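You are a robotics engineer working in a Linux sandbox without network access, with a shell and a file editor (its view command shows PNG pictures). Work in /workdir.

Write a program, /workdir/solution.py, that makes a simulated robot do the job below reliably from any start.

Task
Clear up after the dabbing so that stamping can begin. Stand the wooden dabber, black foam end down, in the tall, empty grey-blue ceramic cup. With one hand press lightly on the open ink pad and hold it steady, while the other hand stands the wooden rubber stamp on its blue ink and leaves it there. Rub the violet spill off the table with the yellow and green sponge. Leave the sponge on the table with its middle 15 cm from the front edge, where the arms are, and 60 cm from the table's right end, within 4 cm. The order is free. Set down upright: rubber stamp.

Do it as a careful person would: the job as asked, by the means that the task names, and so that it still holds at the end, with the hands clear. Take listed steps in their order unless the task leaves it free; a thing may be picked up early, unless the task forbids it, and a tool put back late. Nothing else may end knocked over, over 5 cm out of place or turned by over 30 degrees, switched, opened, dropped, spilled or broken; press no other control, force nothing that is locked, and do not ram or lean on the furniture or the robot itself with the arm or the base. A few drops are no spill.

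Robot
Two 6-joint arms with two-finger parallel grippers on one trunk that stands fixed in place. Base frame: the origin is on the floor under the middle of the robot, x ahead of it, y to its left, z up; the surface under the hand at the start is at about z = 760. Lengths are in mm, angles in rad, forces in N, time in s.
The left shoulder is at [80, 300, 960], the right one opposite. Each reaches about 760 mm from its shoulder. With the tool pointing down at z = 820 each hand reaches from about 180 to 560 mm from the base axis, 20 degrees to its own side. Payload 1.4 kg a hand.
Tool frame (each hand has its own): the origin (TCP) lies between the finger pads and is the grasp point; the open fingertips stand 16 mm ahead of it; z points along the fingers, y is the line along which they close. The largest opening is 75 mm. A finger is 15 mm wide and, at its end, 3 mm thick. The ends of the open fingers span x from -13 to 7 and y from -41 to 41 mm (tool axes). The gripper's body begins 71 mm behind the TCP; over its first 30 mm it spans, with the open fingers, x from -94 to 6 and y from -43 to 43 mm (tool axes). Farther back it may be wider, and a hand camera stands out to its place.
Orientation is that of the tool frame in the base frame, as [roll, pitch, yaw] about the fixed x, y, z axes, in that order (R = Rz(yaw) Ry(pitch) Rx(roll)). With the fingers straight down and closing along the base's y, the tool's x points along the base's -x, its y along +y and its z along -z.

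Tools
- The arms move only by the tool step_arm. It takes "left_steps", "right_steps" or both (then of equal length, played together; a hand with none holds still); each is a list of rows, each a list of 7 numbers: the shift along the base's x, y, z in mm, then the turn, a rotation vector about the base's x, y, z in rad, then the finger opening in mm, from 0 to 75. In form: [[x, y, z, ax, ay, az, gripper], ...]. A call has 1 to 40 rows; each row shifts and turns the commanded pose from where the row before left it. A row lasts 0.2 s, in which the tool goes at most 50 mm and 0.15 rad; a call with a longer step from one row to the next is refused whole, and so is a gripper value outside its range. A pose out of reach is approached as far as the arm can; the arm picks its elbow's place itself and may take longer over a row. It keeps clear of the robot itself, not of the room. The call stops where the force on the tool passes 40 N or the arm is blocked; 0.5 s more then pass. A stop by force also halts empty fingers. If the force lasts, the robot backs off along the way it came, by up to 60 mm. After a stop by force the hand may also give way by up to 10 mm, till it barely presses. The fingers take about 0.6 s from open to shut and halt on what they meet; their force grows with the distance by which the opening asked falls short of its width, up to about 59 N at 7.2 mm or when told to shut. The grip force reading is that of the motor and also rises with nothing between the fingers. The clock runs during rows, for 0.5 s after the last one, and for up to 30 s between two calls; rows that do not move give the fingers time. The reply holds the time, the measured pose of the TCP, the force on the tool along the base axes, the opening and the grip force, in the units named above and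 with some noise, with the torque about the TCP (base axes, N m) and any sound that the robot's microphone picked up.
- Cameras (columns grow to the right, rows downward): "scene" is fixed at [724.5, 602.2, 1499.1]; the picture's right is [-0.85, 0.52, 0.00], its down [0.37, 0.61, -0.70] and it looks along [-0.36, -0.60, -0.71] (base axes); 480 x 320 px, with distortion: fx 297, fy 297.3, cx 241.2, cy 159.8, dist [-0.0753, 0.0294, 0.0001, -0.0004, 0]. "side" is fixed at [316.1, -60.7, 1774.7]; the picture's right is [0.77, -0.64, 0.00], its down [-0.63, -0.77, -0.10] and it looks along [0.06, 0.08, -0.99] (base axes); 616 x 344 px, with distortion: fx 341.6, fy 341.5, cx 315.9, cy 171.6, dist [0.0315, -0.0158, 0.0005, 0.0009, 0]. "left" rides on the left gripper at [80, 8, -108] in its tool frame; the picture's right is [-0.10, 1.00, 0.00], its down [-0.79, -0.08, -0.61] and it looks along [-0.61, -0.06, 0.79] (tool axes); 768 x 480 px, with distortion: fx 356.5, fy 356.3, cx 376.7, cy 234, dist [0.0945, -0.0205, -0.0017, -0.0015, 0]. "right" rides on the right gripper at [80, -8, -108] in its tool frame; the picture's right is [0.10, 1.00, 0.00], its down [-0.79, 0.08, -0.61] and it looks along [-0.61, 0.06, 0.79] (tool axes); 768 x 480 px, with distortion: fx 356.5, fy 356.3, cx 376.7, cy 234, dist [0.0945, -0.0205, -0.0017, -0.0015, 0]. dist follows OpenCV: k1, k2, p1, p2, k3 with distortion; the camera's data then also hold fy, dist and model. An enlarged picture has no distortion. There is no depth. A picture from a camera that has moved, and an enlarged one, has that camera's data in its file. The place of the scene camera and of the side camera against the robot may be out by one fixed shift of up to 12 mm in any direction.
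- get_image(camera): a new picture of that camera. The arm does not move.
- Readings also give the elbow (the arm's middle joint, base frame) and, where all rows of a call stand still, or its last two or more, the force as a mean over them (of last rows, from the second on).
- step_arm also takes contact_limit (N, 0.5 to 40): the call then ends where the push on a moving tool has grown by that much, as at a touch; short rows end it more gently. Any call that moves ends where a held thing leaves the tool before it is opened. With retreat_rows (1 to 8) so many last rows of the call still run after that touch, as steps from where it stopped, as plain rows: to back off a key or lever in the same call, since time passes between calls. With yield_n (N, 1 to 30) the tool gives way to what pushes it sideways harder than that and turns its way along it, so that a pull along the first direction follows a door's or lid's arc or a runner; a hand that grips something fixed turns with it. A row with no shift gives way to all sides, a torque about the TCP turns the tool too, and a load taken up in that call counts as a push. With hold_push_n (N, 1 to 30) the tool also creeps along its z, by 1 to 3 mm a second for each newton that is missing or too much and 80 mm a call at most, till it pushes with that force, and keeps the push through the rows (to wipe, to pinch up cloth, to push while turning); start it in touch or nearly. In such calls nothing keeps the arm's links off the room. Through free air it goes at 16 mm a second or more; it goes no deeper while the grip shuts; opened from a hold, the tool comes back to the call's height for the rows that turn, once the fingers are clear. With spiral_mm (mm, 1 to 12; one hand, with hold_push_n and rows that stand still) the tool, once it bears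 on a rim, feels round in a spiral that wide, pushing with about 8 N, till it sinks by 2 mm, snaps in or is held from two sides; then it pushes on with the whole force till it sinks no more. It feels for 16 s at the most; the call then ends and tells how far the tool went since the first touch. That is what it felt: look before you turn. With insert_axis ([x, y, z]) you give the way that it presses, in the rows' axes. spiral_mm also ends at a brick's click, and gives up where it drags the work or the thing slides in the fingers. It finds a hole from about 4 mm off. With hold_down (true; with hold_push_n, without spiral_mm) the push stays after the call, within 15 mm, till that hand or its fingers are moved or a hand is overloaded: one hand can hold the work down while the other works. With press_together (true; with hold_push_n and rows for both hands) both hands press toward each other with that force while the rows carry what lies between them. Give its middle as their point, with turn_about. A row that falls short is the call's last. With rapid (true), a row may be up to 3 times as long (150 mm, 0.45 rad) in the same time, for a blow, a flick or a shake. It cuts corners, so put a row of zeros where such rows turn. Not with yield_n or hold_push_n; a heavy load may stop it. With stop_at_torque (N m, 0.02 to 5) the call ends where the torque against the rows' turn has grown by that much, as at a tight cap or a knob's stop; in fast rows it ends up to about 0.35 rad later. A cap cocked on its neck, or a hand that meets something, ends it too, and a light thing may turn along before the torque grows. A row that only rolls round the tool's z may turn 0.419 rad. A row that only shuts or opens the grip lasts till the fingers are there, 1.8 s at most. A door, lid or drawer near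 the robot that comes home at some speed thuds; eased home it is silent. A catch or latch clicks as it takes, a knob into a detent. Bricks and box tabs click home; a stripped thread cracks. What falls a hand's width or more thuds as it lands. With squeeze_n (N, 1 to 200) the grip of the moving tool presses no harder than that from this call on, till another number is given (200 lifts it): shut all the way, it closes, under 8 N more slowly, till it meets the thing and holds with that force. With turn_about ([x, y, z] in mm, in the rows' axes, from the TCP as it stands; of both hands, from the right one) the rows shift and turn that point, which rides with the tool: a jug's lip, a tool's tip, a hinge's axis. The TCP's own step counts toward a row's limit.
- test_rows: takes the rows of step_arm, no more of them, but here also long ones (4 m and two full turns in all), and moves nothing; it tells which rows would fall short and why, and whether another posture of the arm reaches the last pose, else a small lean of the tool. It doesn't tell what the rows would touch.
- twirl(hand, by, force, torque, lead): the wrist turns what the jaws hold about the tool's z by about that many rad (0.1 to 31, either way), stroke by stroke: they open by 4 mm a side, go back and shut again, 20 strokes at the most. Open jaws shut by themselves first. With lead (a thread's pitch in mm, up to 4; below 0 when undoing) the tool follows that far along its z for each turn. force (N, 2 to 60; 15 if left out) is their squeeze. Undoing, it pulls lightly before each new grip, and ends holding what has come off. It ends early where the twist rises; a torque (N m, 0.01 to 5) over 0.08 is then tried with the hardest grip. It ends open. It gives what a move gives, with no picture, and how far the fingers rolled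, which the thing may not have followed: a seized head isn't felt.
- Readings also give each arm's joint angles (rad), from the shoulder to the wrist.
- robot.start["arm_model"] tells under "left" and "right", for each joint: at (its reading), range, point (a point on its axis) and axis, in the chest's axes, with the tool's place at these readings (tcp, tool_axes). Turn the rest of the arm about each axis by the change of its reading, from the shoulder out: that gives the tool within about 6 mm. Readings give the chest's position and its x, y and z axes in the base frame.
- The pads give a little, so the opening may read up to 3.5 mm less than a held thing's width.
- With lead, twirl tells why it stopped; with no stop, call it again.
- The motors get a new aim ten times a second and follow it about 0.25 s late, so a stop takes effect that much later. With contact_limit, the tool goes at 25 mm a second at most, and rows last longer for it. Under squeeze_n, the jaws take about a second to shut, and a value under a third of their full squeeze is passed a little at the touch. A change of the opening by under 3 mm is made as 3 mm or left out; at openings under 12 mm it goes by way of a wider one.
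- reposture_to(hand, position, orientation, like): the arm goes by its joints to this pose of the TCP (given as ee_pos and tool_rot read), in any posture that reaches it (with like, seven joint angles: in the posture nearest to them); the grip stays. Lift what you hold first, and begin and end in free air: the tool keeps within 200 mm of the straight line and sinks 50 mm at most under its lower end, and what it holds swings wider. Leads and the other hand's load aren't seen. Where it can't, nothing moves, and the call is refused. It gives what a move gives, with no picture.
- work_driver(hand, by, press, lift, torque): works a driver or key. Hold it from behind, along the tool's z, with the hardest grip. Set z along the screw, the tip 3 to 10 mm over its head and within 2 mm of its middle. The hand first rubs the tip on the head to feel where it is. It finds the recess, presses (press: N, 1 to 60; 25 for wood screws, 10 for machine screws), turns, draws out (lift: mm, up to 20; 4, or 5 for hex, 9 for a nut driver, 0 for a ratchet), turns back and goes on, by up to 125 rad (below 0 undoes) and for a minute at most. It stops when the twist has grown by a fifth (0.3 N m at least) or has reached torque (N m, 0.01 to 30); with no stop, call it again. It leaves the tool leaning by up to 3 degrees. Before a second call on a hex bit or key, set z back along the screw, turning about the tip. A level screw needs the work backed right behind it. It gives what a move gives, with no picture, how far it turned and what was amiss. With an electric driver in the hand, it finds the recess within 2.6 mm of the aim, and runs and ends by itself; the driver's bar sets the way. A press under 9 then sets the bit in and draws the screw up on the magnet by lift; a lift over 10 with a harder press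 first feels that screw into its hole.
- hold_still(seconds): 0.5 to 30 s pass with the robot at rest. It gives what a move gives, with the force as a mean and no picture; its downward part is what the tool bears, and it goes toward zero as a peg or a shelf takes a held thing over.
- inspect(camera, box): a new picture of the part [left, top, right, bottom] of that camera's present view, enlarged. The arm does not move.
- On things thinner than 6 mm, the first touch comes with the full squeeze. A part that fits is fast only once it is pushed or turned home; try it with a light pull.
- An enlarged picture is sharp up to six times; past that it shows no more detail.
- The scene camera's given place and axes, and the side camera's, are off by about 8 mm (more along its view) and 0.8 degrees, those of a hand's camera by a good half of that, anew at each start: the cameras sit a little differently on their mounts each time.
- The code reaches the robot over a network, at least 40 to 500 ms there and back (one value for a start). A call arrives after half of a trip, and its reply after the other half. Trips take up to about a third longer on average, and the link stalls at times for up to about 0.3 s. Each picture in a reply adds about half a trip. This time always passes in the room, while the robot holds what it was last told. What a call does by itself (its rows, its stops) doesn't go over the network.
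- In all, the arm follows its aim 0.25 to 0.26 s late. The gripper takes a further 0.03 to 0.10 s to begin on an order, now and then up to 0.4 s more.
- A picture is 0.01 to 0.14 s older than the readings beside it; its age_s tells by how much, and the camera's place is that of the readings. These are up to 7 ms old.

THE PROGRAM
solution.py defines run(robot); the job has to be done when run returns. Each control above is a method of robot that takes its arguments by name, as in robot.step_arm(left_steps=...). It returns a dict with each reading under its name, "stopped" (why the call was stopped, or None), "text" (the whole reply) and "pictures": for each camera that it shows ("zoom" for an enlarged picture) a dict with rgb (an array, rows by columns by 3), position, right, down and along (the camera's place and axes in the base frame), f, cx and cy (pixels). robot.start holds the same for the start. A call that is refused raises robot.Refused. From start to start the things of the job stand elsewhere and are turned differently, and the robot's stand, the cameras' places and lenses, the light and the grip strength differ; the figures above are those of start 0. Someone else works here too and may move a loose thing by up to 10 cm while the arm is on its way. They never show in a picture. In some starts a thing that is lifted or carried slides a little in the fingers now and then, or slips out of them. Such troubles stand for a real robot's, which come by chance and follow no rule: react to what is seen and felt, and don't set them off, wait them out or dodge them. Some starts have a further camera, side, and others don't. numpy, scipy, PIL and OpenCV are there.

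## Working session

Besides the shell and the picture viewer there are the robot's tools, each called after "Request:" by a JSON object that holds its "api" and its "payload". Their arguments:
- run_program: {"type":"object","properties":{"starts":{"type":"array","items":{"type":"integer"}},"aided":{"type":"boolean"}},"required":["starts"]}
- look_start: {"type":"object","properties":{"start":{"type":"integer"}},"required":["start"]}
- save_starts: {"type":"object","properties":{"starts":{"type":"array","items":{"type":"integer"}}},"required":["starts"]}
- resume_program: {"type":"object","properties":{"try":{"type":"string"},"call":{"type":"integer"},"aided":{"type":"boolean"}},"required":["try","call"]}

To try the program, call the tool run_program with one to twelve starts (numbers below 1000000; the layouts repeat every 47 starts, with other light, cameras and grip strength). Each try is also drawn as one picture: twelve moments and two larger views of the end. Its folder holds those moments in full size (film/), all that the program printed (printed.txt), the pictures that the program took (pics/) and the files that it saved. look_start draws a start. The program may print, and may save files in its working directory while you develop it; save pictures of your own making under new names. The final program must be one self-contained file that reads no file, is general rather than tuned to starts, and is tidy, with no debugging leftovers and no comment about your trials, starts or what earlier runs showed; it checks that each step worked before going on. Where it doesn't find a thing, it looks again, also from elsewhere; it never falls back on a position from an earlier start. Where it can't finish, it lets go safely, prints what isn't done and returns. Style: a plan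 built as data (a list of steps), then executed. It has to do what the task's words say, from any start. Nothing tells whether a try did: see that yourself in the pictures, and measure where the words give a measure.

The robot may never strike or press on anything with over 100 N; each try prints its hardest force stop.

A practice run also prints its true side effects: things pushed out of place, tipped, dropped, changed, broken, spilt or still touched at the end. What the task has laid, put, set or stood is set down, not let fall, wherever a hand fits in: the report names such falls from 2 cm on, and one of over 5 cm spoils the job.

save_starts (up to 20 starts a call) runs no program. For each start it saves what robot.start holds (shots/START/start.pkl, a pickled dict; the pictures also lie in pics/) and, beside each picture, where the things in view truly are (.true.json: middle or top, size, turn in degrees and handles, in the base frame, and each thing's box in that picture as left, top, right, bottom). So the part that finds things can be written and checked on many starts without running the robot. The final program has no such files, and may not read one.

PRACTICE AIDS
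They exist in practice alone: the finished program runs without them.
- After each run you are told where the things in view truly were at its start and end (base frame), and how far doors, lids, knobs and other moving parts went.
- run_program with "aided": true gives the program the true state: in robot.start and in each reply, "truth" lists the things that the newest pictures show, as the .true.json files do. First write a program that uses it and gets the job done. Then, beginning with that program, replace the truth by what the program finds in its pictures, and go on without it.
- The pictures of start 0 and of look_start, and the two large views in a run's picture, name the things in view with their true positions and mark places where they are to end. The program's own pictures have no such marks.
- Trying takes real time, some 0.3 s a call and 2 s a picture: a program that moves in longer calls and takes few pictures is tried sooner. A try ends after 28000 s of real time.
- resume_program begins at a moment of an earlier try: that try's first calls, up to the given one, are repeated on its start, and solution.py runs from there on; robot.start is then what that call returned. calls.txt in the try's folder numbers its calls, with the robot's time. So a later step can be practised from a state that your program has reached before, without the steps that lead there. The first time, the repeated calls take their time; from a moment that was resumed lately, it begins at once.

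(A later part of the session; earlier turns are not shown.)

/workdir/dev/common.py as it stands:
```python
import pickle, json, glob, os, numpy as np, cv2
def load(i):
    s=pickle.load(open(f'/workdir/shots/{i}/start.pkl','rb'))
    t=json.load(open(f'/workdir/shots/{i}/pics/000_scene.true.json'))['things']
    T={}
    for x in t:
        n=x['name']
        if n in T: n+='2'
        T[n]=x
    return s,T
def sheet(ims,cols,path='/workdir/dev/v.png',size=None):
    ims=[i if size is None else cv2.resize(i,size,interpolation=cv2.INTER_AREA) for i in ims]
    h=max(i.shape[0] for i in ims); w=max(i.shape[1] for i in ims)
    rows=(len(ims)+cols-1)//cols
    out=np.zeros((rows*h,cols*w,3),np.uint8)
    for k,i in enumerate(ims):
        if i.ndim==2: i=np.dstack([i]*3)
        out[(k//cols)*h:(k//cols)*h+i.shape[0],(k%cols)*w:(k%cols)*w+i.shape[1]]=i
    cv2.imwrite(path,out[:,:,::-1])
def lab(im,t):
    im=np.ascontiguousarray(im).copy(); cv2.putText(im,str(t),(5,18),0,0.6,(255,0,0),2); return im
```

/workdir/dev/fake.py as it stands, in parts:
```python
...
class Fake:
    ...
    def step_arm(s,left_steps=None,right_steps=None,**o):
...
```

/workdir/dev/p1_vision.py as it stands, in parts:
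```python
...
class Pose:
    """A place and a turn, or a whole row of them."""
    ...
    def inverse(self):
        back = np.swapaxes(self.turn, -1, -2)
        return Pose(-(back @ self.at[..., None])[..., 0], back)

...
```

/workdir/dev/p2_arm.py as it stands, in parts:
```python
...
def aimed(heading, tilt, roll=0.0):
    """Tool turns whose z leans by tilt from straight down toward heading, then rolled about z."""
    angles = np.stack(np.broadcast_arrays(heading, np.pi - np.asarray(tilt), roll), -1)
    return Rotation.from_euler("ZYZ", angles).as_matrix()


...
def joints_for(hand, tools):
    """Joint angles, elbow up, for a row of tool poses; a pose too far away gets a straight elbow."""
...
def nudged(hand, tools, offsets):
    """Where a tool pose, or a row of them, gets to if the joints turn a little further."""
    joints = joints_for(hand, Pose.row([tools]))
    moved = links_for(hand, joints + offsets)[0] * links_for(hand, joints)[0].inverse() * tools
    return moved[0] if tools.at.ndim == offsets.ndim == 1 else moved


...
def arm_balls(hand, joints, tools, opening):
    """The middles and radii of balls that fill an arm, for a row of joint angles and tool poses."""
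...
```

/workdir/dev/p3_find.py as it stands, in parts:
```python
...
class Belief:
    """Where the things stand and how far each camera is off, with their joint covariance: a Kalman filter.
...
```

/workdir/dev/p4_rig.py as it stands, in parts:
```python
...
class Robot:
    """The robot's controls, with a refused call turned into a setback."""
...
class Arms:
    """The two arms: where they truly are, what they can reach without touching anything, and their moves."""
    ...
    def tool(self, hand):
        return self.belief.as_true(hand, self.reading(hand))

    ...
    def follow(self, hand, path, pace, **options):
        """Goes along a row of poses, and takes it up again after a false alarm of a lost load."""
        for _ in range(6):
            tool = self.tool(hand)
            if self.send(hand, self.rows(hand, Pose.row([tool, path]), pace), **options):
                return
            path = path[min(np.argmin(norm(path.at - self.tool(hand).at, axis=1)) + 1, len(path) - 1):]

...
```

Request:
{"api": "resume_program", "payload": {"try": "018_start7", "call": 116, "aided": true}}

```text
start 7: the program ran to its end; ended at 195 s after 25 calls; force stops 0; side effects: sponge is still touched; picture: runs/020_start7/film.png
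truly, at the start (base frame, mm): varnish dabber middle [431.0, 207.0, 810.0], turned 42.0 degrees; brush pot middle [606.0, -90.0, 807.0], turned -69.0 degrees; rubber stamp middle [695.0, 203.0, 799.0], turned -121.0 degrees; ink pad middle [652.0, 41.0, 768.0], turned 87.0 degrees; ink pad top [688.0, 39.0, 774.0], turned 87.0 degrees; sponge middle [502.0, -310.0, 776.0]; craft table top [788.0, -50.0, 760.0], turned -90.0 degrees; paint rag middle [737.0, -466.0, 761.0], its own corners [[656.0, -399.0, 761.0], [675.0, -546.0, 763.0], [817.0, -531.0, 767.0], [804.0, -386.0, 762.0]], 100% lying open; yellow wide brush middle [760.0, 409.0, 765.0], turned 3.0 degrees; turntable plate middle [800.0, 280.0, 801.0], turned to -0.0 degrees (shut 0.0, open 360.0); paint palette middle [794.0, -247.0, 765.0], turned -89.0 degrees; painting turntable middle [800.0, 280.0, 776.0], turned -90.0 degrees; old silver disc middle [740.0, 530.0, 761.0], turned -78.0 degrees
truly, at the end (base frame, mm): varnish dabber middle [608.0, -89.0, 816.0], turned 50.0 degrees; brush pot middle [606.0, -90.0, 807.0], turned -65.0 degrees; rubber stamp middle [696.0, 41.0, 813.0], turned -98.0 degrees; ink pad middle [661.0, 45.0, 768.0], turned 85.0 degrees; ink pad top [697.0, 41.0, 774.0], turned 85.0 degrees; sponge middle [508.0, -136.0, 781.0]; craft table top [788.0, -50.0, 760.0], turned -90.0 degrees; paint palette middle [794.0, -247.0, 765.0], turned -89.0 degrees; half-painted disc middle [846.0, -69.0, 761.0], turned 12.0 degrees; brown flat brush bristles middle [845.0, -18.0, 766.0], turned to 0.2 degrees (shut 0.0, open 65.0); brown flat brush middle [890.0, -92.0, 765.0], turned 121.0 degrees; paint rag middle [737.0, -466.0, 761.0], its own corners [[656.0, -399.0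, 761.0], [675.0, -546.0, 763.0], [817.0, -531.0, 767.0], [804.0, -386.0, 762.0]], 100% lying open; turntable plate middle [800.0, 280.0, 801.0], turned to -0.0 degrees (shut 0.0, open 360.0); painting turntable middle [800.0, 280.0, 776.0], turned -90.0 degrees; bouquet disc middle [890.0, 85.0, 761.0], turned -90.0 degrees
truly, parts that move: turntable plate turns from 0 (shut) to 360 (open) degrees: -0 at the start, -0 to -0 on the way, -0 at the end; brown flat brush bristles turns from 0 (shut) to 65 (open) degrees: 0.2 at the start, 0.2 to 0.2 on the way, 0.2 at the end
```

```bash
cd /workdir/runs/020_start7; cat log.txt; cat > /workdir/dev/tile.py <<'EOF'
import cv2,numpy as np,glob,sys
fs=sorted(glob.glob('look*.jpg')); ims=[cv2.imread(f)[100:340,220:560] for f in fs]
while len(ims)%4: ims.append(ims[0]*0)
cv2.imwrite('/workdir/dev/v.png',np.vstack([np.hstack(ims[i:i+4]) for i in range(0,len(ims),4)]))
EOF
python3 /workdir/dev/tile.py
```

```text
1 [0, 0, 0] [492.4 -55.6 787.6] [-179.3   39.1 -178.4] F [-1.4, -1.0, 2.1] 29.6 12.6  {'centre': [496.0, -54.0, 784.0]} [ 3.6  1.6 -3.6]
2 [0, 0, 0] [492.  -55.5 786.7] [-179.4   39.1 -178.6] F [0.4, 0.1, 1.8] 20.7 24.3  {'centre': [495.0, -54.0, 783.0]} [ 3.   1.5 -3.7]
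3 [0, 0, 0] [492.2 -56.  786.6] [-179.4   39.1 -178.7] F [-0.2, -0.3, 0.5] 19.2 28.8  {'centre': [495.0, -54.0, 782.0]} [ 2.8  2.  -4.6]
4 [0, 0, 0] [495.9 -53.7 780.3] [-179.9   40.  -179.1] F [-1.1, -0.9, 4.8] 19.2 29.1  {'centre': [499.0, -52.0, 779.0]} [ 3.1  1.7 -1.3]
5 [0, -60, 0] [510.4 -82.5 775.9] [172.7  44.1 177.8] F [0.9, 4.9, 3.3] 19.2 29.7  {'centre': [512.0, -74.0, 778.0]} [1.6 8.5 2.1]
6 [0, 140, 0] [509.3 -64.5 776.2] [-178.    43.1 -179.5] F [-5.4, -5.6, 7.2] 19.2 30.2  {'centre': [513.0, -66.0, 777.0]} [ 3.7 -1.5  0.8]
7 [0, -140, 0] [ 529.9 -159.3  773.6] [170.6  48.6 176.6] F [2.1, 5.6, 4.6] 19.2 29.5  {'centre': [533.0, -150.0, 778.0]} [3.1 9.3 4.4]
8 [0, 60, 0] [ 526.3 -139.4  775.2] [179.4  47.3 178.4] F [-1.7, -5.2, 7.2] 19.2 29.6  {'centre': [531.0, -140.0, 778.0]} [ 4.7 -0.6  2.8]
9 [-50, 0, 0] [ 498.2 -128.4  775.7] [175.3  51.7 174.8] F [6.9, -1.8, 4.0] 19.2 29.3  {'centre': [506.0, -130.0, 780.0]} [ 7.8 -1.6  4.3]
10 [70, 0, 0] [ 525.  -129.6  772.1] [ 179.6   43.1 -179.6] F [-8.5, -1.0, 10.5] 19.6 31.6  {'centre': [526.0, -126.0, 776.0]} [1.  3.6 3.9]
11 [0, 0, 50] [ 505.9 -139.4  785. ] [-178.3   37.9 -178.2] F [1.8, 1.5, -1.0] 19.2 29.1  {'centre': [508.0, -136.0, 781.0]} [ 2.1  3.4 -4. ]
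12 [0, 0, 0] [ 505.9 -139.3  785. ] [-178.3   37.9 -178.2] F [0.1, 1.3, -0.4] 18.5 30.5  {'centre': [508.0, -136.0, 781.0]} [ 2.1  3.3 -4. ]
```

View /workdir/dev/v.png

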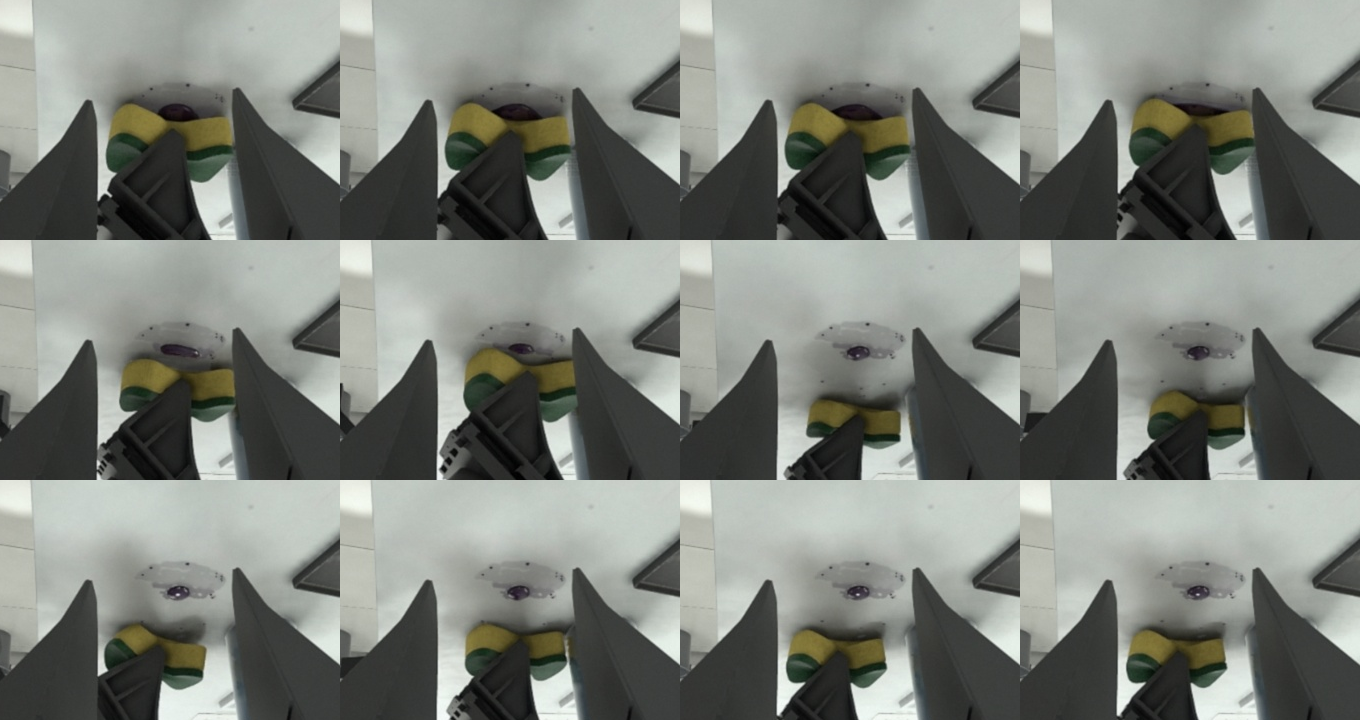

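```bash
cd /workdir/runs/018_start12; grep -n "look 1[6-9]\|look 2[0-5]\|squeeze\|moved sponge" log.txt | cut -c1-210; cat ../../dev/looks.py; python3 ../../dev/looks.py 018_start12 18 19 20 21 24 25
```

```text
35:  26.9 #24   l 5 [0. 0. 0.] -> [486.   21.6 851.1] F [-3.6  2.1  0.7] w 7.7 39.9 {'squeeze_n': 35}  
91:  83.3 #66   l 5 [0. 0. 0.] -> [461.5 369.7 823. ] F [-3.  -0.8  0.8] w 29.4 32.7 {'squeeze_n': 35}  
148: 139.6 #104 look 16 right sponge 1.00 cam [-0.3  0.5  0.3] [ 1.1 -0.2  0.2 -0.4 -1.7 -1.9] 
154: 144.0 #109 look 17 right sponge 1.00 cam [-1.2  1.1  0.3] [ 1.1 -0.3  0.4 -0.5 -1.7 -1.9] 
161: 154.1 #116   r 5 [0. 0. 0.] -> [ 459.4 -201.1  780.9] F [3.6 0.5 0.4] w 38.7 8.9 {'squeeze_n': 35}  
163: 156.3 #118 look 18 right None 0.00 cam [-1.1  1.   0.3] [ 1.1 -0.3  0.4 -0.5 -1.7 -1.9] load 0.55 at [ 1.6  0.  21.8] axis [-25.5  -0.  -96.7] err [-3.   2.7  0.4]
217: 216.4 #155 look 19 right None 0.00 cam [-0.3  0.3  0.1] [ 1.1 -0.2  0.4 -0.5 -1.7 -1.9] load 0.54 at [ 1.6  0.  21.8] axis [-25.5  -0.  -96.7] err [-4.6  3.   0.9]
220: 222.9 #158 look 20 right None 0.00 cam [-0.1  0.1  0. ] [ 1.1 -0.2  0.4 -0.5 -1.7 -1.9] load 0.53 at [ 1.6  0.  21.8] axis [-25.5  -0.  -96.7] err [-2.2  1.5 -0.5]
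233: 239.0 #170 look 21 left None 0.00 cam [-0.3 -0.5 -0.1] [-0.3  0.7 -1.   2.1  1.4  1.5] 
239: 245.3 #173 look 22 right None 0.00 cam [-1.7 -1.1  0.8] [ 1.1 -0.6  0.8 -0.8 -1.8 -1.9] 
249: 251.0 #176 look 23 right sponge 1.00 cam [-2.2 -1.9  0.4] [ 0.9 -0.5  0.6 -0.5 -1.6 -1.9] 
253: 253.7 #179 look 24 right sponge 1.00 cam [-2.1 -0.8  0.1] [ 1.  -0.5  0.6 -0.6 -1.7 -1.9] 
259: 262.0 #185   r 5 [0. 0. 0.] -> [ 500.8 -182.9  779.3] F [1.9 0.6 0.2] w 39.0 9.7 {'squeeze_n': 35}  
261: 263.7 #187 look 25 right None 0.00 cam [-1.8 -0.7  0.1] [ 1.  -0.5  0.6 -0.6 -1.7 -1.8] load 0.52 at [ 1.4  0.  21.2] axis [-25.4  -0.  -96.7] err [-2.4  0.4  2.3]
import sys,glob
from common import *
fs=sorted(glob.glob('/workdir/runs/%s/look*.jpg'%sys.argv[1]))
if len(sys.argv)>2: fs=[fs[int(k)-1] for k in sys.argv[2:]]
n=len(fs); c=4 if n>6 else 3 if n>4 else 2
w=1536//c
sheet([cv2.imread(f)[:,:,::-1] for f in fs],c,size=(w,w*480//768))
```

View /workdir/dev/v.png

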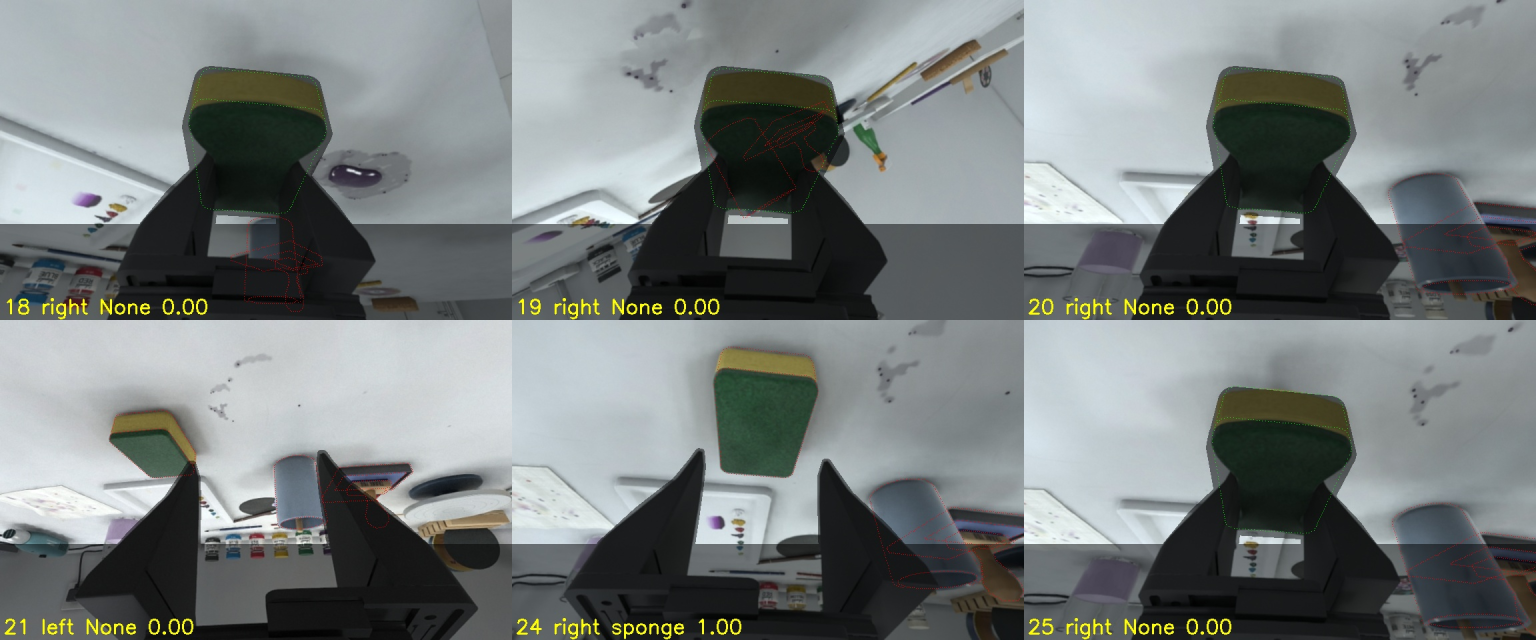

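```bash
cd /workdir/dev; cat > x1.py <<'EOF'
import sys; sys.path.insert(0,'/workdir/dev')
from p7_job import *
np.set_printoptions(linewidth=200,suppress=True,precision=1)
def run(robot):
    f=open('log.txt','w')
    A=Arms(Robot(robot),Belief()); A.opening={'left':60.,'right':38.}
    t=A.tool('right')
    A.follow('left',Pose.row([Pose([350,250,930],aimed(rad(-50),rad(10))),Pose([t.at[0]-40,t.at[1]+170,860],aimed(rad(-70),rad(18)))]),30)
    k=[0]
    def pic(tag,take):
        s=None
        if take:
            r=robot.get_image(camera='left'); k[0]+=1
            cv2.imwrite('look%02d.jpg'%k[0],r['pictures']['left']['rgb'][:,:,::-1])
            s=[x for x in r['truth'] if x['name']=='sponge']
        R=A.readings
        print(k[0] if take else ' ',tag,np.array(R['right_ee_pos']),np.degrees(R['right_tool_rot']),'F',R['right_ft_force'],R['right_grip_width'],R['right_grip_force'],(R['stopped'] or '')[:60],s and s[0]['centre'],file=f,flush=True)
    W=[38.]
    def go(shift,n,take=True,**o):
        A.readings=robot.step_arm(right_steps=[[*(np.array(shift)/n).tolist(),0,0,0,W[0]]]*n,**o); pic(str(shift),take)
    W[0]=24.; go([0,0,0],3)
    go([0,0,-12],3); go([0,0,-10],3)
    go([0,40,0],5); go([0,-90,0],10); go([0,90,0],10); go([0,-90,0],10); go([0,50,0],6)
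    go([-35,0,0],5); go([70,0,0],8); go([-35,0,0],5)
    HP=dict(hold_push_n=1.0,insert_axis=[0,0,-1])
    go([0,0,0],8,**HP)
    for i in range(2):
        go([0,60,0],8,False,**HP); go([0,-120,0],16,False,**HP); go([0,60,0],8,i,**HP)
    go([0,0,50],4)
EOF
cp x1.py ../solution.py
```

```text
(no output)
```

Request:
{"api": "resume_program", "payload": {"try": "018_start12", "call": 121, "aided": true}}

```text
start 12: the program ran to its end; ended at 212 s after 34 calls; force stops 0; side effects: sponge is still touched; picture: runs/021_start12/film.png
truly, at the start (base frame, mm): varnish dabber middle [487.0, 25.0, 810.0], turned 165.0 degrees; brush pot middle [610.0, -8.0, 807.0], turned 140.0 degrees; rubber stamp middle [462.0, 368.0, 799.0], turned -63.0 degrees; ink pad middle [703.0, 116.0, 768.0], turned -93.0 degrees; ink pad top [667.0, 118.0, 774.0], turned -93.0 degrees; sponge middle [465.0, -198.0, 776.0]; craft table top [738.0, -50.0, 760.0], turned -90.0 degrees; paint rag middle [687.0, -466.0, 761.0], its own corners [[606.0, -399.0, 761.0], [625.0, -546.0, 763.0], [767.0, -531.0, 767.0], [754.0, -386.0, 762.0]], 100% lying open; yellow wide brush middle [710.0, 409.0, 765.0], turned 3.0 degrees; turntable plate middle [750.0, 280.0, 801.0], turned to -0.0 degrees (shut 0.0, open 360.0); painting turntable middle [750.0, 280.0, 776.0], turned -90.0 degrees; paint palette middle [744.0, -247.0, 765.0], turned -89.0 degrees; old silver disc middle [690.0, 530.0, 761.0], turned -78.0 degrees; yellow wide brush bristles middle [803.0, 414.0, 766.0], turned to 0.3 degrees (shut 0.0, open 65.0); rinse jar middle [820.0, -415.0, 805.0], turned -90.0 degrees
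truly, at the end (base frame, mm): varnish dabber middle [614.0, -11.0, 816.0], turned 141.0 degrees; brush pot middle [610.0, -7.0, 807.0], turned 141.0 degrees; rubber stamp middle [668.0, 116.0, 813.0], turned -94.0 degrees; ink pad middle [702.0, 115.0, 768.0], turned -94.0 degrees; ink pad top [667.0, 117.0, 774.0], turned -94.0 degrees; sponge middle [454.0, -57.0, 792.0]; craft table top [738.0, -50.0, 760.0], turned -90.0 degrees; half-painted disc middle [796.0, -69.0, 761.0], turned 12.0 degrees; brown flat brush bristles middle [795.0, -18.0, 766.0], turned to 0.2 degrees (shut 0.0, open 65.0); paint palette middle [744.0, -247.0, 765.0], turned -89.0 degrees; turntable plate middle [750.0, 280.0, 801.0], turned to -0.0 degrees (shut 0.0, open 360.0); painting turntable middle [750.0, 280.0, 776.0], turned -90.0 degrees; brown flat brush middle [840.0, -92.0, 765.0], turned 121.0 degrees; bouquet disc middle [840.0, 85.0, 761.0], turned -90.0 degrees; yellow wide brush middle [710.0, 409.0, 765.0], turned 3.0 degrees
truly, parts that move: turntable plate turns from 0 (shut) to 360 (open) degrees: -0 at the start, -0 to -0 on the way, -0 at the end; yellow wide brush bristles turns from 0 (shut) to 65 (open) degrees: 0.3 at the start, 0.3 to 0.3 on the way, 0.3 at the end; brown flat brush bristles turns from 0 (shut) to 65 (open) degrees: 0.2 at the start, 0.2 to 0.2 on the way, 0.2 at the end
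```

```bash
cd /workdir/runs/021_start12; cat log.txt; sed -i 's/\[100:340,220:560\]/[60:300,220:560]/' /workdir/dev/tile.py; python3 /workdir/dev/tile.py
```

```text
1 [0, 0, 0] [454.6 -50.6 793.2] [178.7  13.2 177. ] F [-0.4, 0.1, 1.0] 25.6 17.4  [461.0, -51.0, 786.0]
2 [0, 0, -12] [454.8 -50.4 784.3] [178.6  13.2 177. ] F [-4.9, -3.4, 3.2] 25.9 17.6  [462.0, -51.0, 779.0]
3 [0, 0, -10] [455.3 -49.6 780.7] [178.6  13.3 177. ] F [-1.8, -1.2, 6.0] 25.9 18.7  [462.0, -50.0, 777.0]
4 [0, 40, 0] [457.8 -21.1 779.5] [179.9  13.8 177. ] F [-5.5, -7.3, 3.9] 25.9 18.4  [466.0, -24.0, 777.0]
5 [0, -90, 0] [466.  -79.6 778.8] [174.5  15.4 176.5] F [0.4, 3.0, 3.9] 25.9 18.5  [472.0, -75.0, 777.0]
6 [0, 90, 0] [460.9 -18.  779.2] [179.8  14.3 176.9] F [-6.3, -6.4, 4.3] 25.9 18.5  [469.0, -20.0, 777.0]
7 [0, -90, 0] [464.9 -76.5 778.8] [174.5  15.5 176.5] F [2.5, 4.3, 3.7] 25.9 18.3  [471.0, -72.0, 777.0]
8 [0, 50, 0] [460.9 -59.6 778.9] [179.5  14.6 176.8] F [-2.8, -4.8, 3.7] 25.9 18.5  [469.0, -62.0, 777.0]
9 [-35, 0, 0] [443.2 -50.1 778.5] [178.1  17.6 176. ] F [7.1, 1.5, 2.1] 25.9 18.7  [453.0, -52.0, 777.0]
10 [70, 0, 0] [481.  -47.6 779.3] [178.6  12.1 177.3] F [-8.9, -4.4, 4.1] 25.9 18.6  [485.0, -45.0, 777.0]
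11 [-35, 0, 0] [473.8 -44.9 779.4] [176.7  17.  175.9] F [8.3, 2.6, 2.6] 25.9 17.8  [483.0, -46.0, 777.0]
12 [0, 0, 0] [473.9 -44.7 778.3] [176.8  17.1 176. ] F [4.6, 1.9, 3.9] 25.9 18.7  [483.0, -46.0, 777.0]
  [0, 60, 0] [462.1   0.2 778.8] [179.8  14.8 176.7] F [-5.5, -6.8, 4.8] 25.9 17.9  None
  [0, -120, 0] [471.8 -73.2 778.1] [171.1  17.  176. ] F [3.5, 7.2, 5.3] 25.6 17.7  None
  [0, 60, 0] [467.1 -60.7 777.7] [179.8  16.  176.4] F [-3.6, -6.5, 6.8] 25.9 18.2  None
  [0, 60, 0] [460.5  -0.2 779. ] [179.9  14.6 176.7] F [-4.7, -6.2, 4.5] 25.9 18.5  None
  [0, -120, 0] [471.3 -70.4 778.2] [170.5  16.9 176.1] F [4.2, 5.9, 5.2] 25.6 17.4  None
13 [0, 60, 0] [467.3 -59.9 777.5] [179.6  16.  176.4] F [-3.6, -5.2, 6.3] 25.9 18.4  [476.0, -62.0, 777.0]
14 [0, 0, 50] [447.3 -56.2 799.4] [-179.8   11.8  177.3] F [0.2, -0.9, -2.1] 25.6 17.4  [454.0, -57.0, 792.0]
```

View /workdir/dev/v.png

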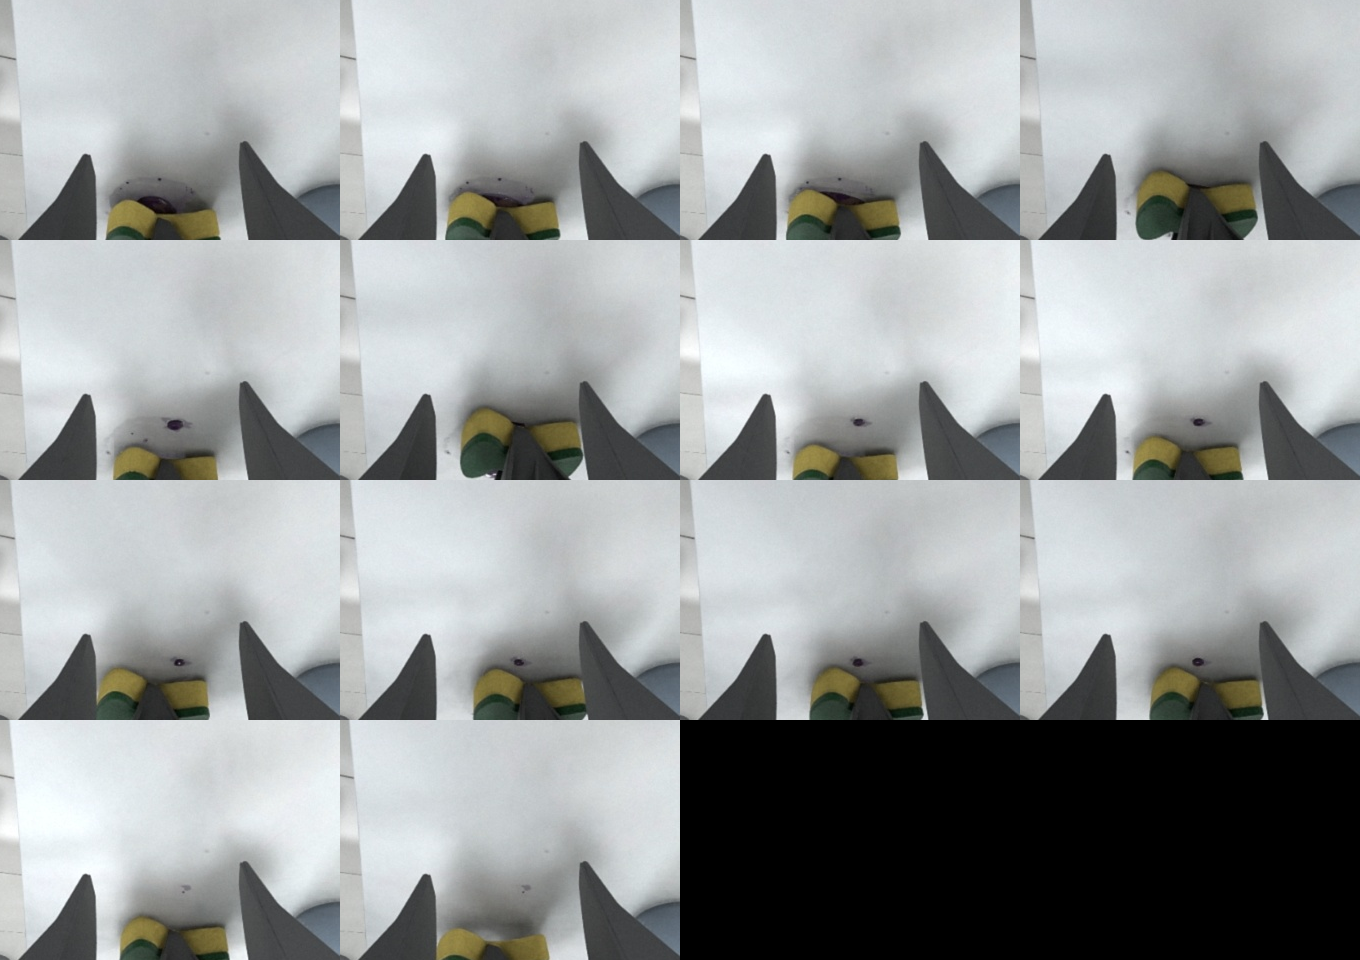

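```bash
cd /workdir/runs/018_start22; awk '/STEP stand the stamp/,/SETBACK/' log.txt | cut -c1-200 | grep -v "dabber\|sponge\|cup" | head -70
```

```text
  47.3 #40 NOTE STEP stand the stamp on the held pad
  50.8 #41   r 12 [-235.5 -265.6   40.4] -> [ 272.3 -325.5  967.2] F [5.1 0.2 1.9] w 30.0 0.1   
  50.8 #41 NOTE press right 1.6415882375658823 True [-52.1 -74.6  26.8]
  56.0 #42   r 13 [216.3 334.7 -77. ] -> [487.3   8.7 894.5] F [-8.7 -8.  -2.5] w 0.0 0.1   
  56.0 #43     sight right pad OK [0.81, 1.0, 3.73] [-4.8  2.3  3.7] err [-6.  -2.9  0. ] tilt 0
  56.0 #43 look 8 right pad 0.81 cam [ 1.6 -0.7 -0. ] [-1.2  1.3 -1.1  3.4  1.4 -3.6] 
  59.0 #44   r 10 [  8.4  18.4 -58.4] -> [496.7  27.6 837.5] F [-1.9 -1.7  3. ] w 0.0 0.0   
  59.0 #45     sight right pad OK [0.69, 0.77, 1.45] [-1.4  3.5  1.7] err [-6.3 -2.9  0. ] tilt 0
  59.0 #45 look 9 right None 0.00 cam [ 0.8 -1.2 -0.2] [-1.3  1.3 -0.9  3.4  1.3 -3.8] 
  59.0 #45     sight right pad OK [0.69, 0.77, 0.5] [-1.4  0.6  0.4] err [-6.4 -2.9  0. ] tilt 0
  60.7 #46   r 3 [ -0.8   1.7 -18.1] -> [496.7  29.  818.9] F [2.  1.2 1.5] w 0.0 0.1   
  63.7 #47 NOTE moved ink pad [7. 2. 0.] to [598.  46. 768.] tilt 0
  63.7 #47   r 12 [0. 0. 0.] -> [501.3  33.  806.1] F [-3.6 -2.6  6.3] w 0.0 0.1 {'hold_push_n': 3.0, 'insert_axis': [0, 0, -1], 'hold_down': True}  
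  63.7 #47 NOTE pressed [ 2.2  0.9 -1.9]
  63.7 #47 NOTE hold -44.66774425692461 -60.39055859919665 14.697355384465027 [-3.6, -2.6, 6.3]
  67.2 #48 NOTE moved ink pad [4. 2. 0.] to [602.  48. 768.] tilt 0
  67.2 #48   l 13 [162.6  -4.9 -82.7] -> [419.2 323.4 892.8] F [-4.1 -1.5 -1. ] w 66.0 0.0   
  67.2 #49     sight left pad OK [0.99, 0.72, 5.69] [6.2 1.3 3.4] err [-12.5  -3.4   0. ] tilt 0
  67.2 #49     sight left stamp OK [0.79, 0.93, 2.74] [-1.8  4.  -1.7] err [-8.6 -0.8  2. ] tilt 0
  67.2 #49 look 10 left stamp 0.73 cam [-0.3 -1.5  0. ] [-0.6  1.4 -1.2  3.8  0.9 -1.8] 
  68.6 #50   l 2 [ 17.8   2.3 -11. ] -> [439.9 326.6 884.9] F [-5.1 -2.8  1.1] w 66.0 0.1   
  69.5 #51   l 1 [-2.9 -0.9 -3.1] -> [437.8 325.3 881.2] F [-1.4 -0.9  0.2] w 66.0 0.1   
  69.5 #52     sight left pad OK [0.99, 0.71, 2.79] [ 2.5  1.  -0.6] err [-12.5  -5.5   0. ] tilt 0
  69.5 #52     sight left stamp OK [0.79, 0.99, 1.43] [-1.1 -0.5 -0.3] err [-9.2 -0.8  2. ] tilt 0
  69.5 #52 look 11 left stamp 0.78 cam [-0.3 -1.3  0.1] [-0.6  1.5 -1.3  4.   0.8 -1.9] 
  71.7 #53   l 6 [  8.1 -18.8 -54.7] -> [448.5 308.2 829.6] F [-0.1  0.9  2.6] w 66.0 0.0   
  72.5 #54   l 1 [-2.6 -1.7 -3.1] -> [445.  307.  824.9] F [-0.8  0.6 -0.3] w 66.0 0.2   
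  75.4 #55   l 5 [0. 0. 0.] -> [443.5 306.7 823. ] F [2.3 0.  0.9] w 29.6 33.8 {'squeeze_n': 35}  
  76.9 #56   l 4 [-0.3 -0.  39.6] -> [438.6 305.9 853.8] F [ 0.6  0.6 -3.6] w 29.6 33.8   
  79.8 #57   l 11 [ 181.5 -170.    30. ] -> [626.6 135.9 896.8] F [-13.5   3.   -3. ] w 29.6 33.6   
  80.7 #58   l 1 [ -6.5   0.  -13. ] -> [617.4 137.1 877.2] F [ 8.5 -1.2  2. ] w 29.6 33.5   
  80.7 #59     sight left pad OK [0.91, 0.78, 4.88] [ 6.4 -1.1 -0.5] err [-10.   -4.4   0. ] tilt 0
  80.7 #59 look 12 left pad 0.71 cam [-0.6  0.1 -0.2] [-0.2  2.  -1.9  4.8  0.7 -1.9] load 0.82 at [20.7  0.5 60.6] axis [-47.3  -2.8 -88.1] err [ -6.  -12.7  -5.8]
  83.8 #60   l 10 [ -35.3 -115.6   15.7] -> [580.7  23.1 895.3] F [ 0.7 -1.5 -0.7] w 29.6 34.3   
  83.8 #61 look 13 left None 0.00 cam [-0.7  1.8 -1.3] [-0.   2.3 -2.2  5.4  0.7 -1.6] load 0.83 at [19.4  0.5 63.7] axis [-45.3  -4.1 -89.1] err [ -4.3 -14.5  -8.8]
  83.8 #61     sight left pad OK [0.65, 0.43, 5.22] [ 4.5 -3.7 -1.7] err [-9.7 -3.4  0. ] tilt 0
  86.0 #62   l 1 [ 4.9 -5.2  3.5] -> [565.5  30.6 851.8] F [ 4.2 -1.3 -3.8] w 29.6 33.7  stopped in row 1 (left hand): the force on the tool passed its limit at 40 N (the readings are from after the s
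  87.7 #63   l 1 [0 0 0] -> [570.7  26.7 863.7] F [ 9.6 -4.9  0. ] w 29.6 33.1 {'seconds': 1.0}  
  87.7 #63   r 1 [0 0 0] -> [509.5  38.4 810. ] F [ 0.3 -1.2  0.7] w 0.0 0.2 {'seconds': 1.0}  
  87.7 #63 NOTE SETBACK the left arm was stopped: stopped in row 1 (left hand): the force on the tool passed its limit at 40 N (the readings are from after the stop); the commanded pose is now the mea
```

View /workdir/runs/018_start22/film.png

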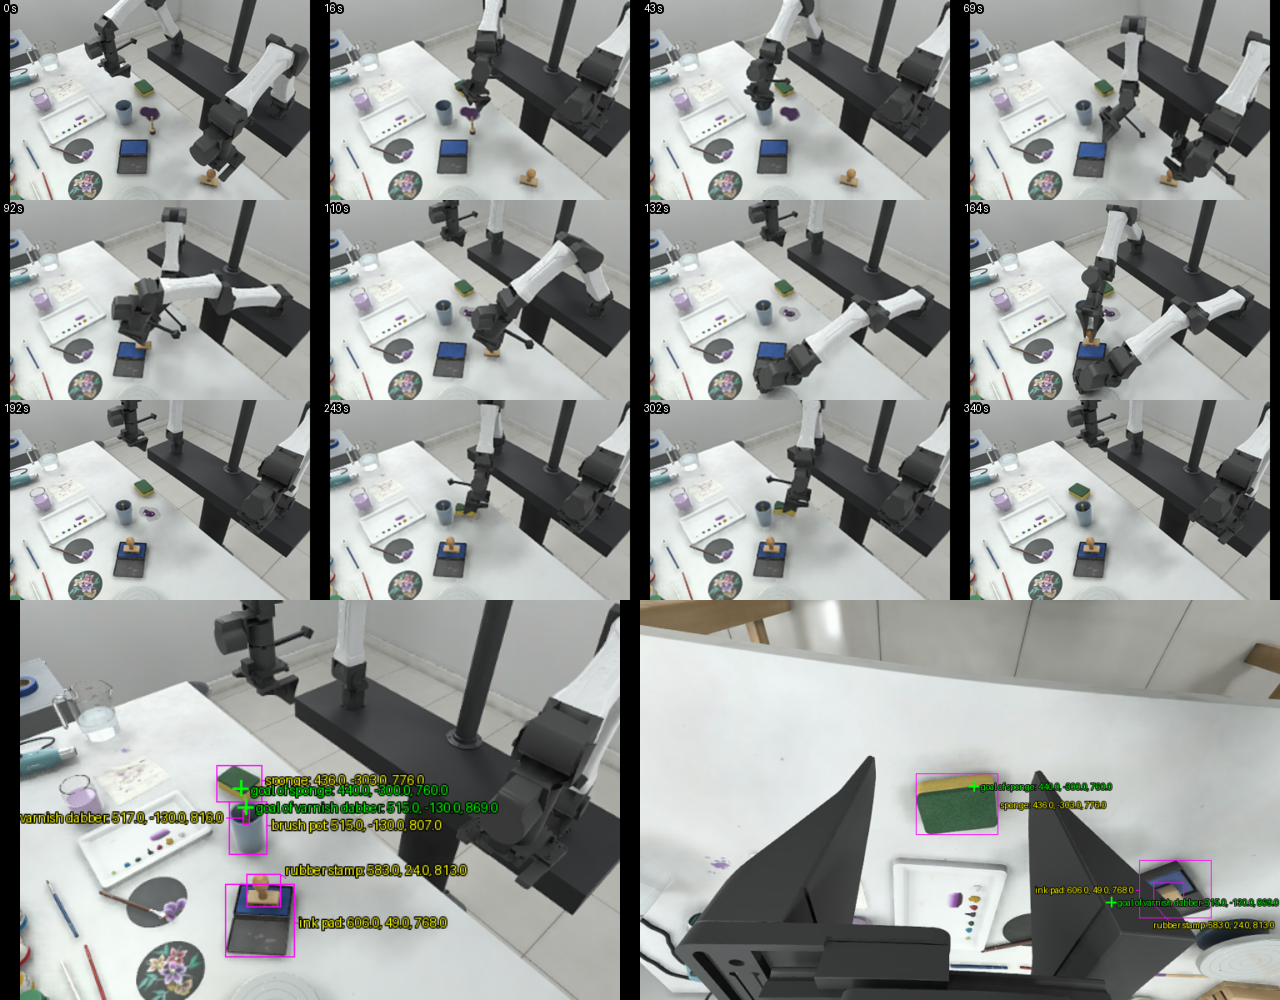

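```bash
cd /workdir/dev; python3 looks.py 018_start22 10 11 12 13; grep -h "load 0" ../runs/018_*/log.txt ../runs/017_*/log.txt | sed 's/cam \[[^]]*\] \[[^]]*\]//' | awk '{$1="";$2="";print}' | grep -v "None" | cut -c1-120; ls ../runs/018_start22/pics | head -20
```

```text
  look 5 left cup 0.74 load 0.84 at [66.8 0.4 56.5] axis [-75.6 -0.5 -65.4] err [-4.6 2.6 1. ]
  look 12 left pad 0.68 load 0.93 at [40.8 0.8 49.8] axis [-74.3 -4.1 -66.8] err [-2.8 -5.3 -6.4]
  look 5 right cup 0.71 load 0.98 at [66.3 -0.1 55.3] axis [-77.3 0.1 -63.5] err [-7.4 3. 0.4]
  look 12 left pad 0.44 load 0.00 at [46.9 0.3 29.2] axis [-85.6 -0.6 -51.7] err [-1. 6.5 3.1]
  look 5 right cup 0.72 load 0.96 at [37.5 0.2 73.1] axis [-46.8 -0.3 -88.3] err [-6.6 -4.8 -0.2]
  look 12 left pad 0.54 load 0.93 at [27.6 -0.2 52.7] axis [-53.1 -0.9 -84.8] err [ 3.6 -4.8 -3.6]
  look 5 right cup 0.77 load 0.97 at [39.8 0.1 76.4] axis [-47.7 0. -87.9] err [-7.9 -2.7 0.1]
  look 12 left pad 0.71 load 0.82 at [20.7 0.5 60.6] axis [-47.3 -2.8 -88.1] err [ -6. -12.7 -5.8]
  look 20 right pad 0.60 load 0.93 at [51.9 0.7 30.2] axis [-88.3 0. -47. ] err [-8.7 1.6 -2.6]
  look 5 right cup 0.79 load 0.71 at [71. 0.1 51. ] axis [-82.9 -0.1 -55.9] err [-0.5 -1.3 2.2]
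  look 7 right cup 0.00 load 0.81 at [70.6 0.1 51.9] axis [-82.3 -0. -56.8] err [-2.3 1.5 1.5]
  look 8 right cup 0.00 load 0.82 at [70.8 0.1 51.1] axis [-82.6 -0. -56.4] err [-1.7 -0.6 0.6]
  look 9 right cup 0.86 load 0.65 at [70.8 0.1 51.1] axis [-82.6 -0. -56.4] err [-1.2 -0. 2.8]
  look 11 right cup 0.00 load 0.81 at [70.4 0. 52.1] axis [-82. 0. -57.2] err [-2.8 2.8 1.6]
  look 12 right cup 0.00 load 0.71 at [70.4 0. 52.1] axis [-82. 0. -57.2] err [-2.9 1. 0.3]
  look 13 right cup 0.86 load 0.65 at [70.4 0. 52.1] axis [-82. 0. -57.2] err [-2.4 2.4 2.9]
  look 20 left pad 0.75 load 0.82 at [53.6 2.3 29.7] axis [-92.2 -6. -38.2] err [-4.3 4.9 -3.8]
  look 5 right cup 0.74 load 0.97 at [56. 0. 69.8] axis [-61.6 -0.1 -78.8] err [-1.2 -1.6 -1. ]
  look 12 left pad 0.54 load 0.89 at [27.7 0.2 56.2] axis [-49.9 0.7 -86.7] err [ 1.7 -7. -2. ]
  look 5 right cup 0.73 load 0.94 at [52. -0.1 70.2] axis [-60.5 0.1 -79.6] err [ 0. 0.8 -1.6]
  look 12 left pad 0.72 load 0.83 at [33.1 0.1 49.1] axis [-62.6 -0.2 -78. ] err [ 3.3 -2.3 1.5]
  look 5 right cup 0.74 load 0.65 at [71.9 0.1 56.2] axis [-77.6 -0.1 -63.1] err [ 3.2 -3.7 -0.6]
  look 12 left pad 0.55 load 0.86 at [46.3 1.1 33.7] axis [-86.8 -1.7 -49.6] err [ 5.5 -4.3 -1.3]
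  look 5 left cup 0.77 load 0.95 at [66.1 0.3 58.5] axis [-75. -0.3 -66.1] err [-3.9 3.4 0.7]
  look 12 left pad 0.71 load 0.87 at [34.6 -0.2 51.6] axis [-62.7 1.1 -77.9] err [-4.9 1.6 -1.1]
  look 5 left cup 0.69 load 0.96 at [39.2 -0. 77. ] axis [-46.2 0.1 -88.7] err [-7.8 -0.1 0.4]
  look 5 right cup 0.72 load 0.97 at [67.7 0.4 57.8] axis [-77.5 -0.4 -63.2] err [-8.5 3. 1.1]
  look 12 left pad 0.67 load 0.00 at [47.8 -0. 29.5] axis [-85.8 0. -51.4] err [-2.8 4.2 3.9]
  look 5 left cup 0.70 load 0.89 at [40.1 0.1 76.7] axis [-45.5 0. -89. ] err [-8.5 -1.1 1.7]
  look 12 left pad 0.50 load 0.98 at [44.6 -0.8 42.4] axis [-78.3 2.4 -62.1] err [ 0.5 -2.2 -4.4]
000_left.json
000_left.png
000_right.json
000_right.png
000_scene.json
000_scene.png
000_side.json
000_side.png
006_scene.json
006_scene.png
007_zoom.json
007_zoom.png
008_zoom.json
008_zoom.png
009_zoom.json
009_zoom.png
010_zoom.json
010_zoom.png
011_zoom.json
011_zoom.png
```

View /workdir/dev/v.png

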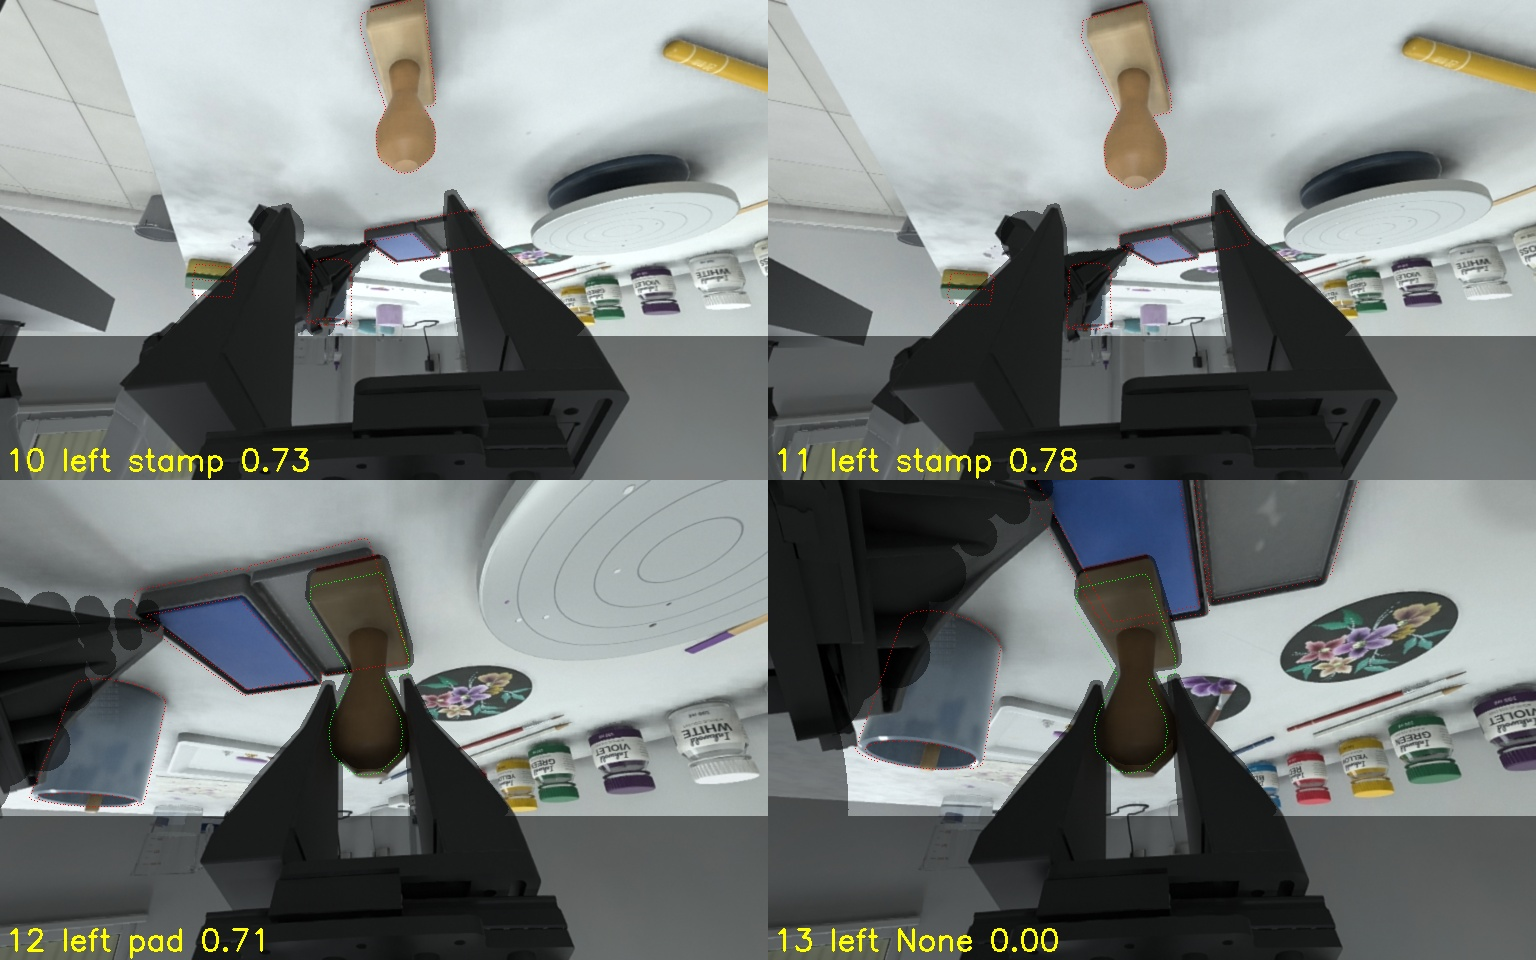

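```bash
cd /workdir/dev; ls ../runs/018_start22/pics | grep -E "(left|right).json" | tr '\n' ' '; cat > t25.py <<'EOF'
import json
from p7_job import *
np.set_printoptions(linewidth=200,suppress=True,precision=1)
def cam(f):
    j=json.load(open('/workdir/runs/018_start22/pics/'+f)); return Pose(j['position'],np.column_stack([j[k] for k in('right','down','along')]))
import pickle
st=pickle.load(open('/workdir/shots/22/start.pkl','rb'))
def rd(h): return Pose(st[h+'_ee_pos'],Rotation.from_euler('xyz',st[h+'_tool_rot']).as_matrix())
M={h:rd(h).inverse()*cam('000_%s.json'%h) for h in SIDE}
L=cam('061_left.json')*M['left'].inverse(); R=cam('045_right.json')*M['right'].inverse(); print(L.at,R.at)
R=Pose([505,36,807],R.turn)
for off in (0,1):
    b={}
    for h,t,e,w in(('left',L,[0,2.3,-2.2,5.4,.7,-1.6],30),('right',R,[-1.3,1.3,-.9,3.4,1.3,-3.8],0)):
        T=Pose.row([nudged(h,t,off*rad(e))]); m,r=arm_balls(h,joints_for(h,Pose.row([t])),T,w); b[h]=(m[0],r); print(h,T.at,np.degrees(joints_for(h,T)))
    G=cdist(b['left'][0],b['right'][0])-b['left'][1][:,None]-b['right'][1]
    for k in np.argsort(G.ravel())[:4]:
        i,j=np.unravel_index(k,G.shape); print(G[i,j].round(1),i-len(G),b['left'][0][i],b['left'][1][i],j-len(G),b['right'][0][j],b['right'][1][j])
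EOF
python3 t25.py
```

```text
000_left.json 000_right.json 013_left.json 014_right.json 018_right.json 021_right.json 032_right.json 034_right.json 046_right.json 051_right.json 053_right.json 058_left.json 062_left.json 071_left.json 073_left.json 086_left.json 090_left.json 103_left.json 107_left.json 114_right.json 122_right.json 133_right.json 135_right.json 150_right.json 159_right.json 163_right.json 165_right.json 169_right.json 229_right.json 232_right.json 245_left.json 248_right.json 252_right.json Traceback (most recent call last):
  File "/workdir/dev/t25.py", line 10, in <module>
    L=cam('061_left.json')*M['left'].inverse(); R=cam('045_right.json')*M['right'].inverse(); print(L.at,R.at)
      ~~~^^^^^^^^^^^^^^^^^
  File "/workdir/dev/t25.py", line 5, in cam
    j=json.load(open('/workdir/runs/018_start22/pics/'+f)); return Pose(j['position'],np.column_stack([j[k] for k in('right','down','along')]))
                ~~~~^^^^^^^^^^^^^^^^^^^^^^^^^^^^^^^^^^^^^
FileNotFoundError: [Errno 2] No such file or directory: '/workdir/runs/018_start22/pics/061_left.json'
```

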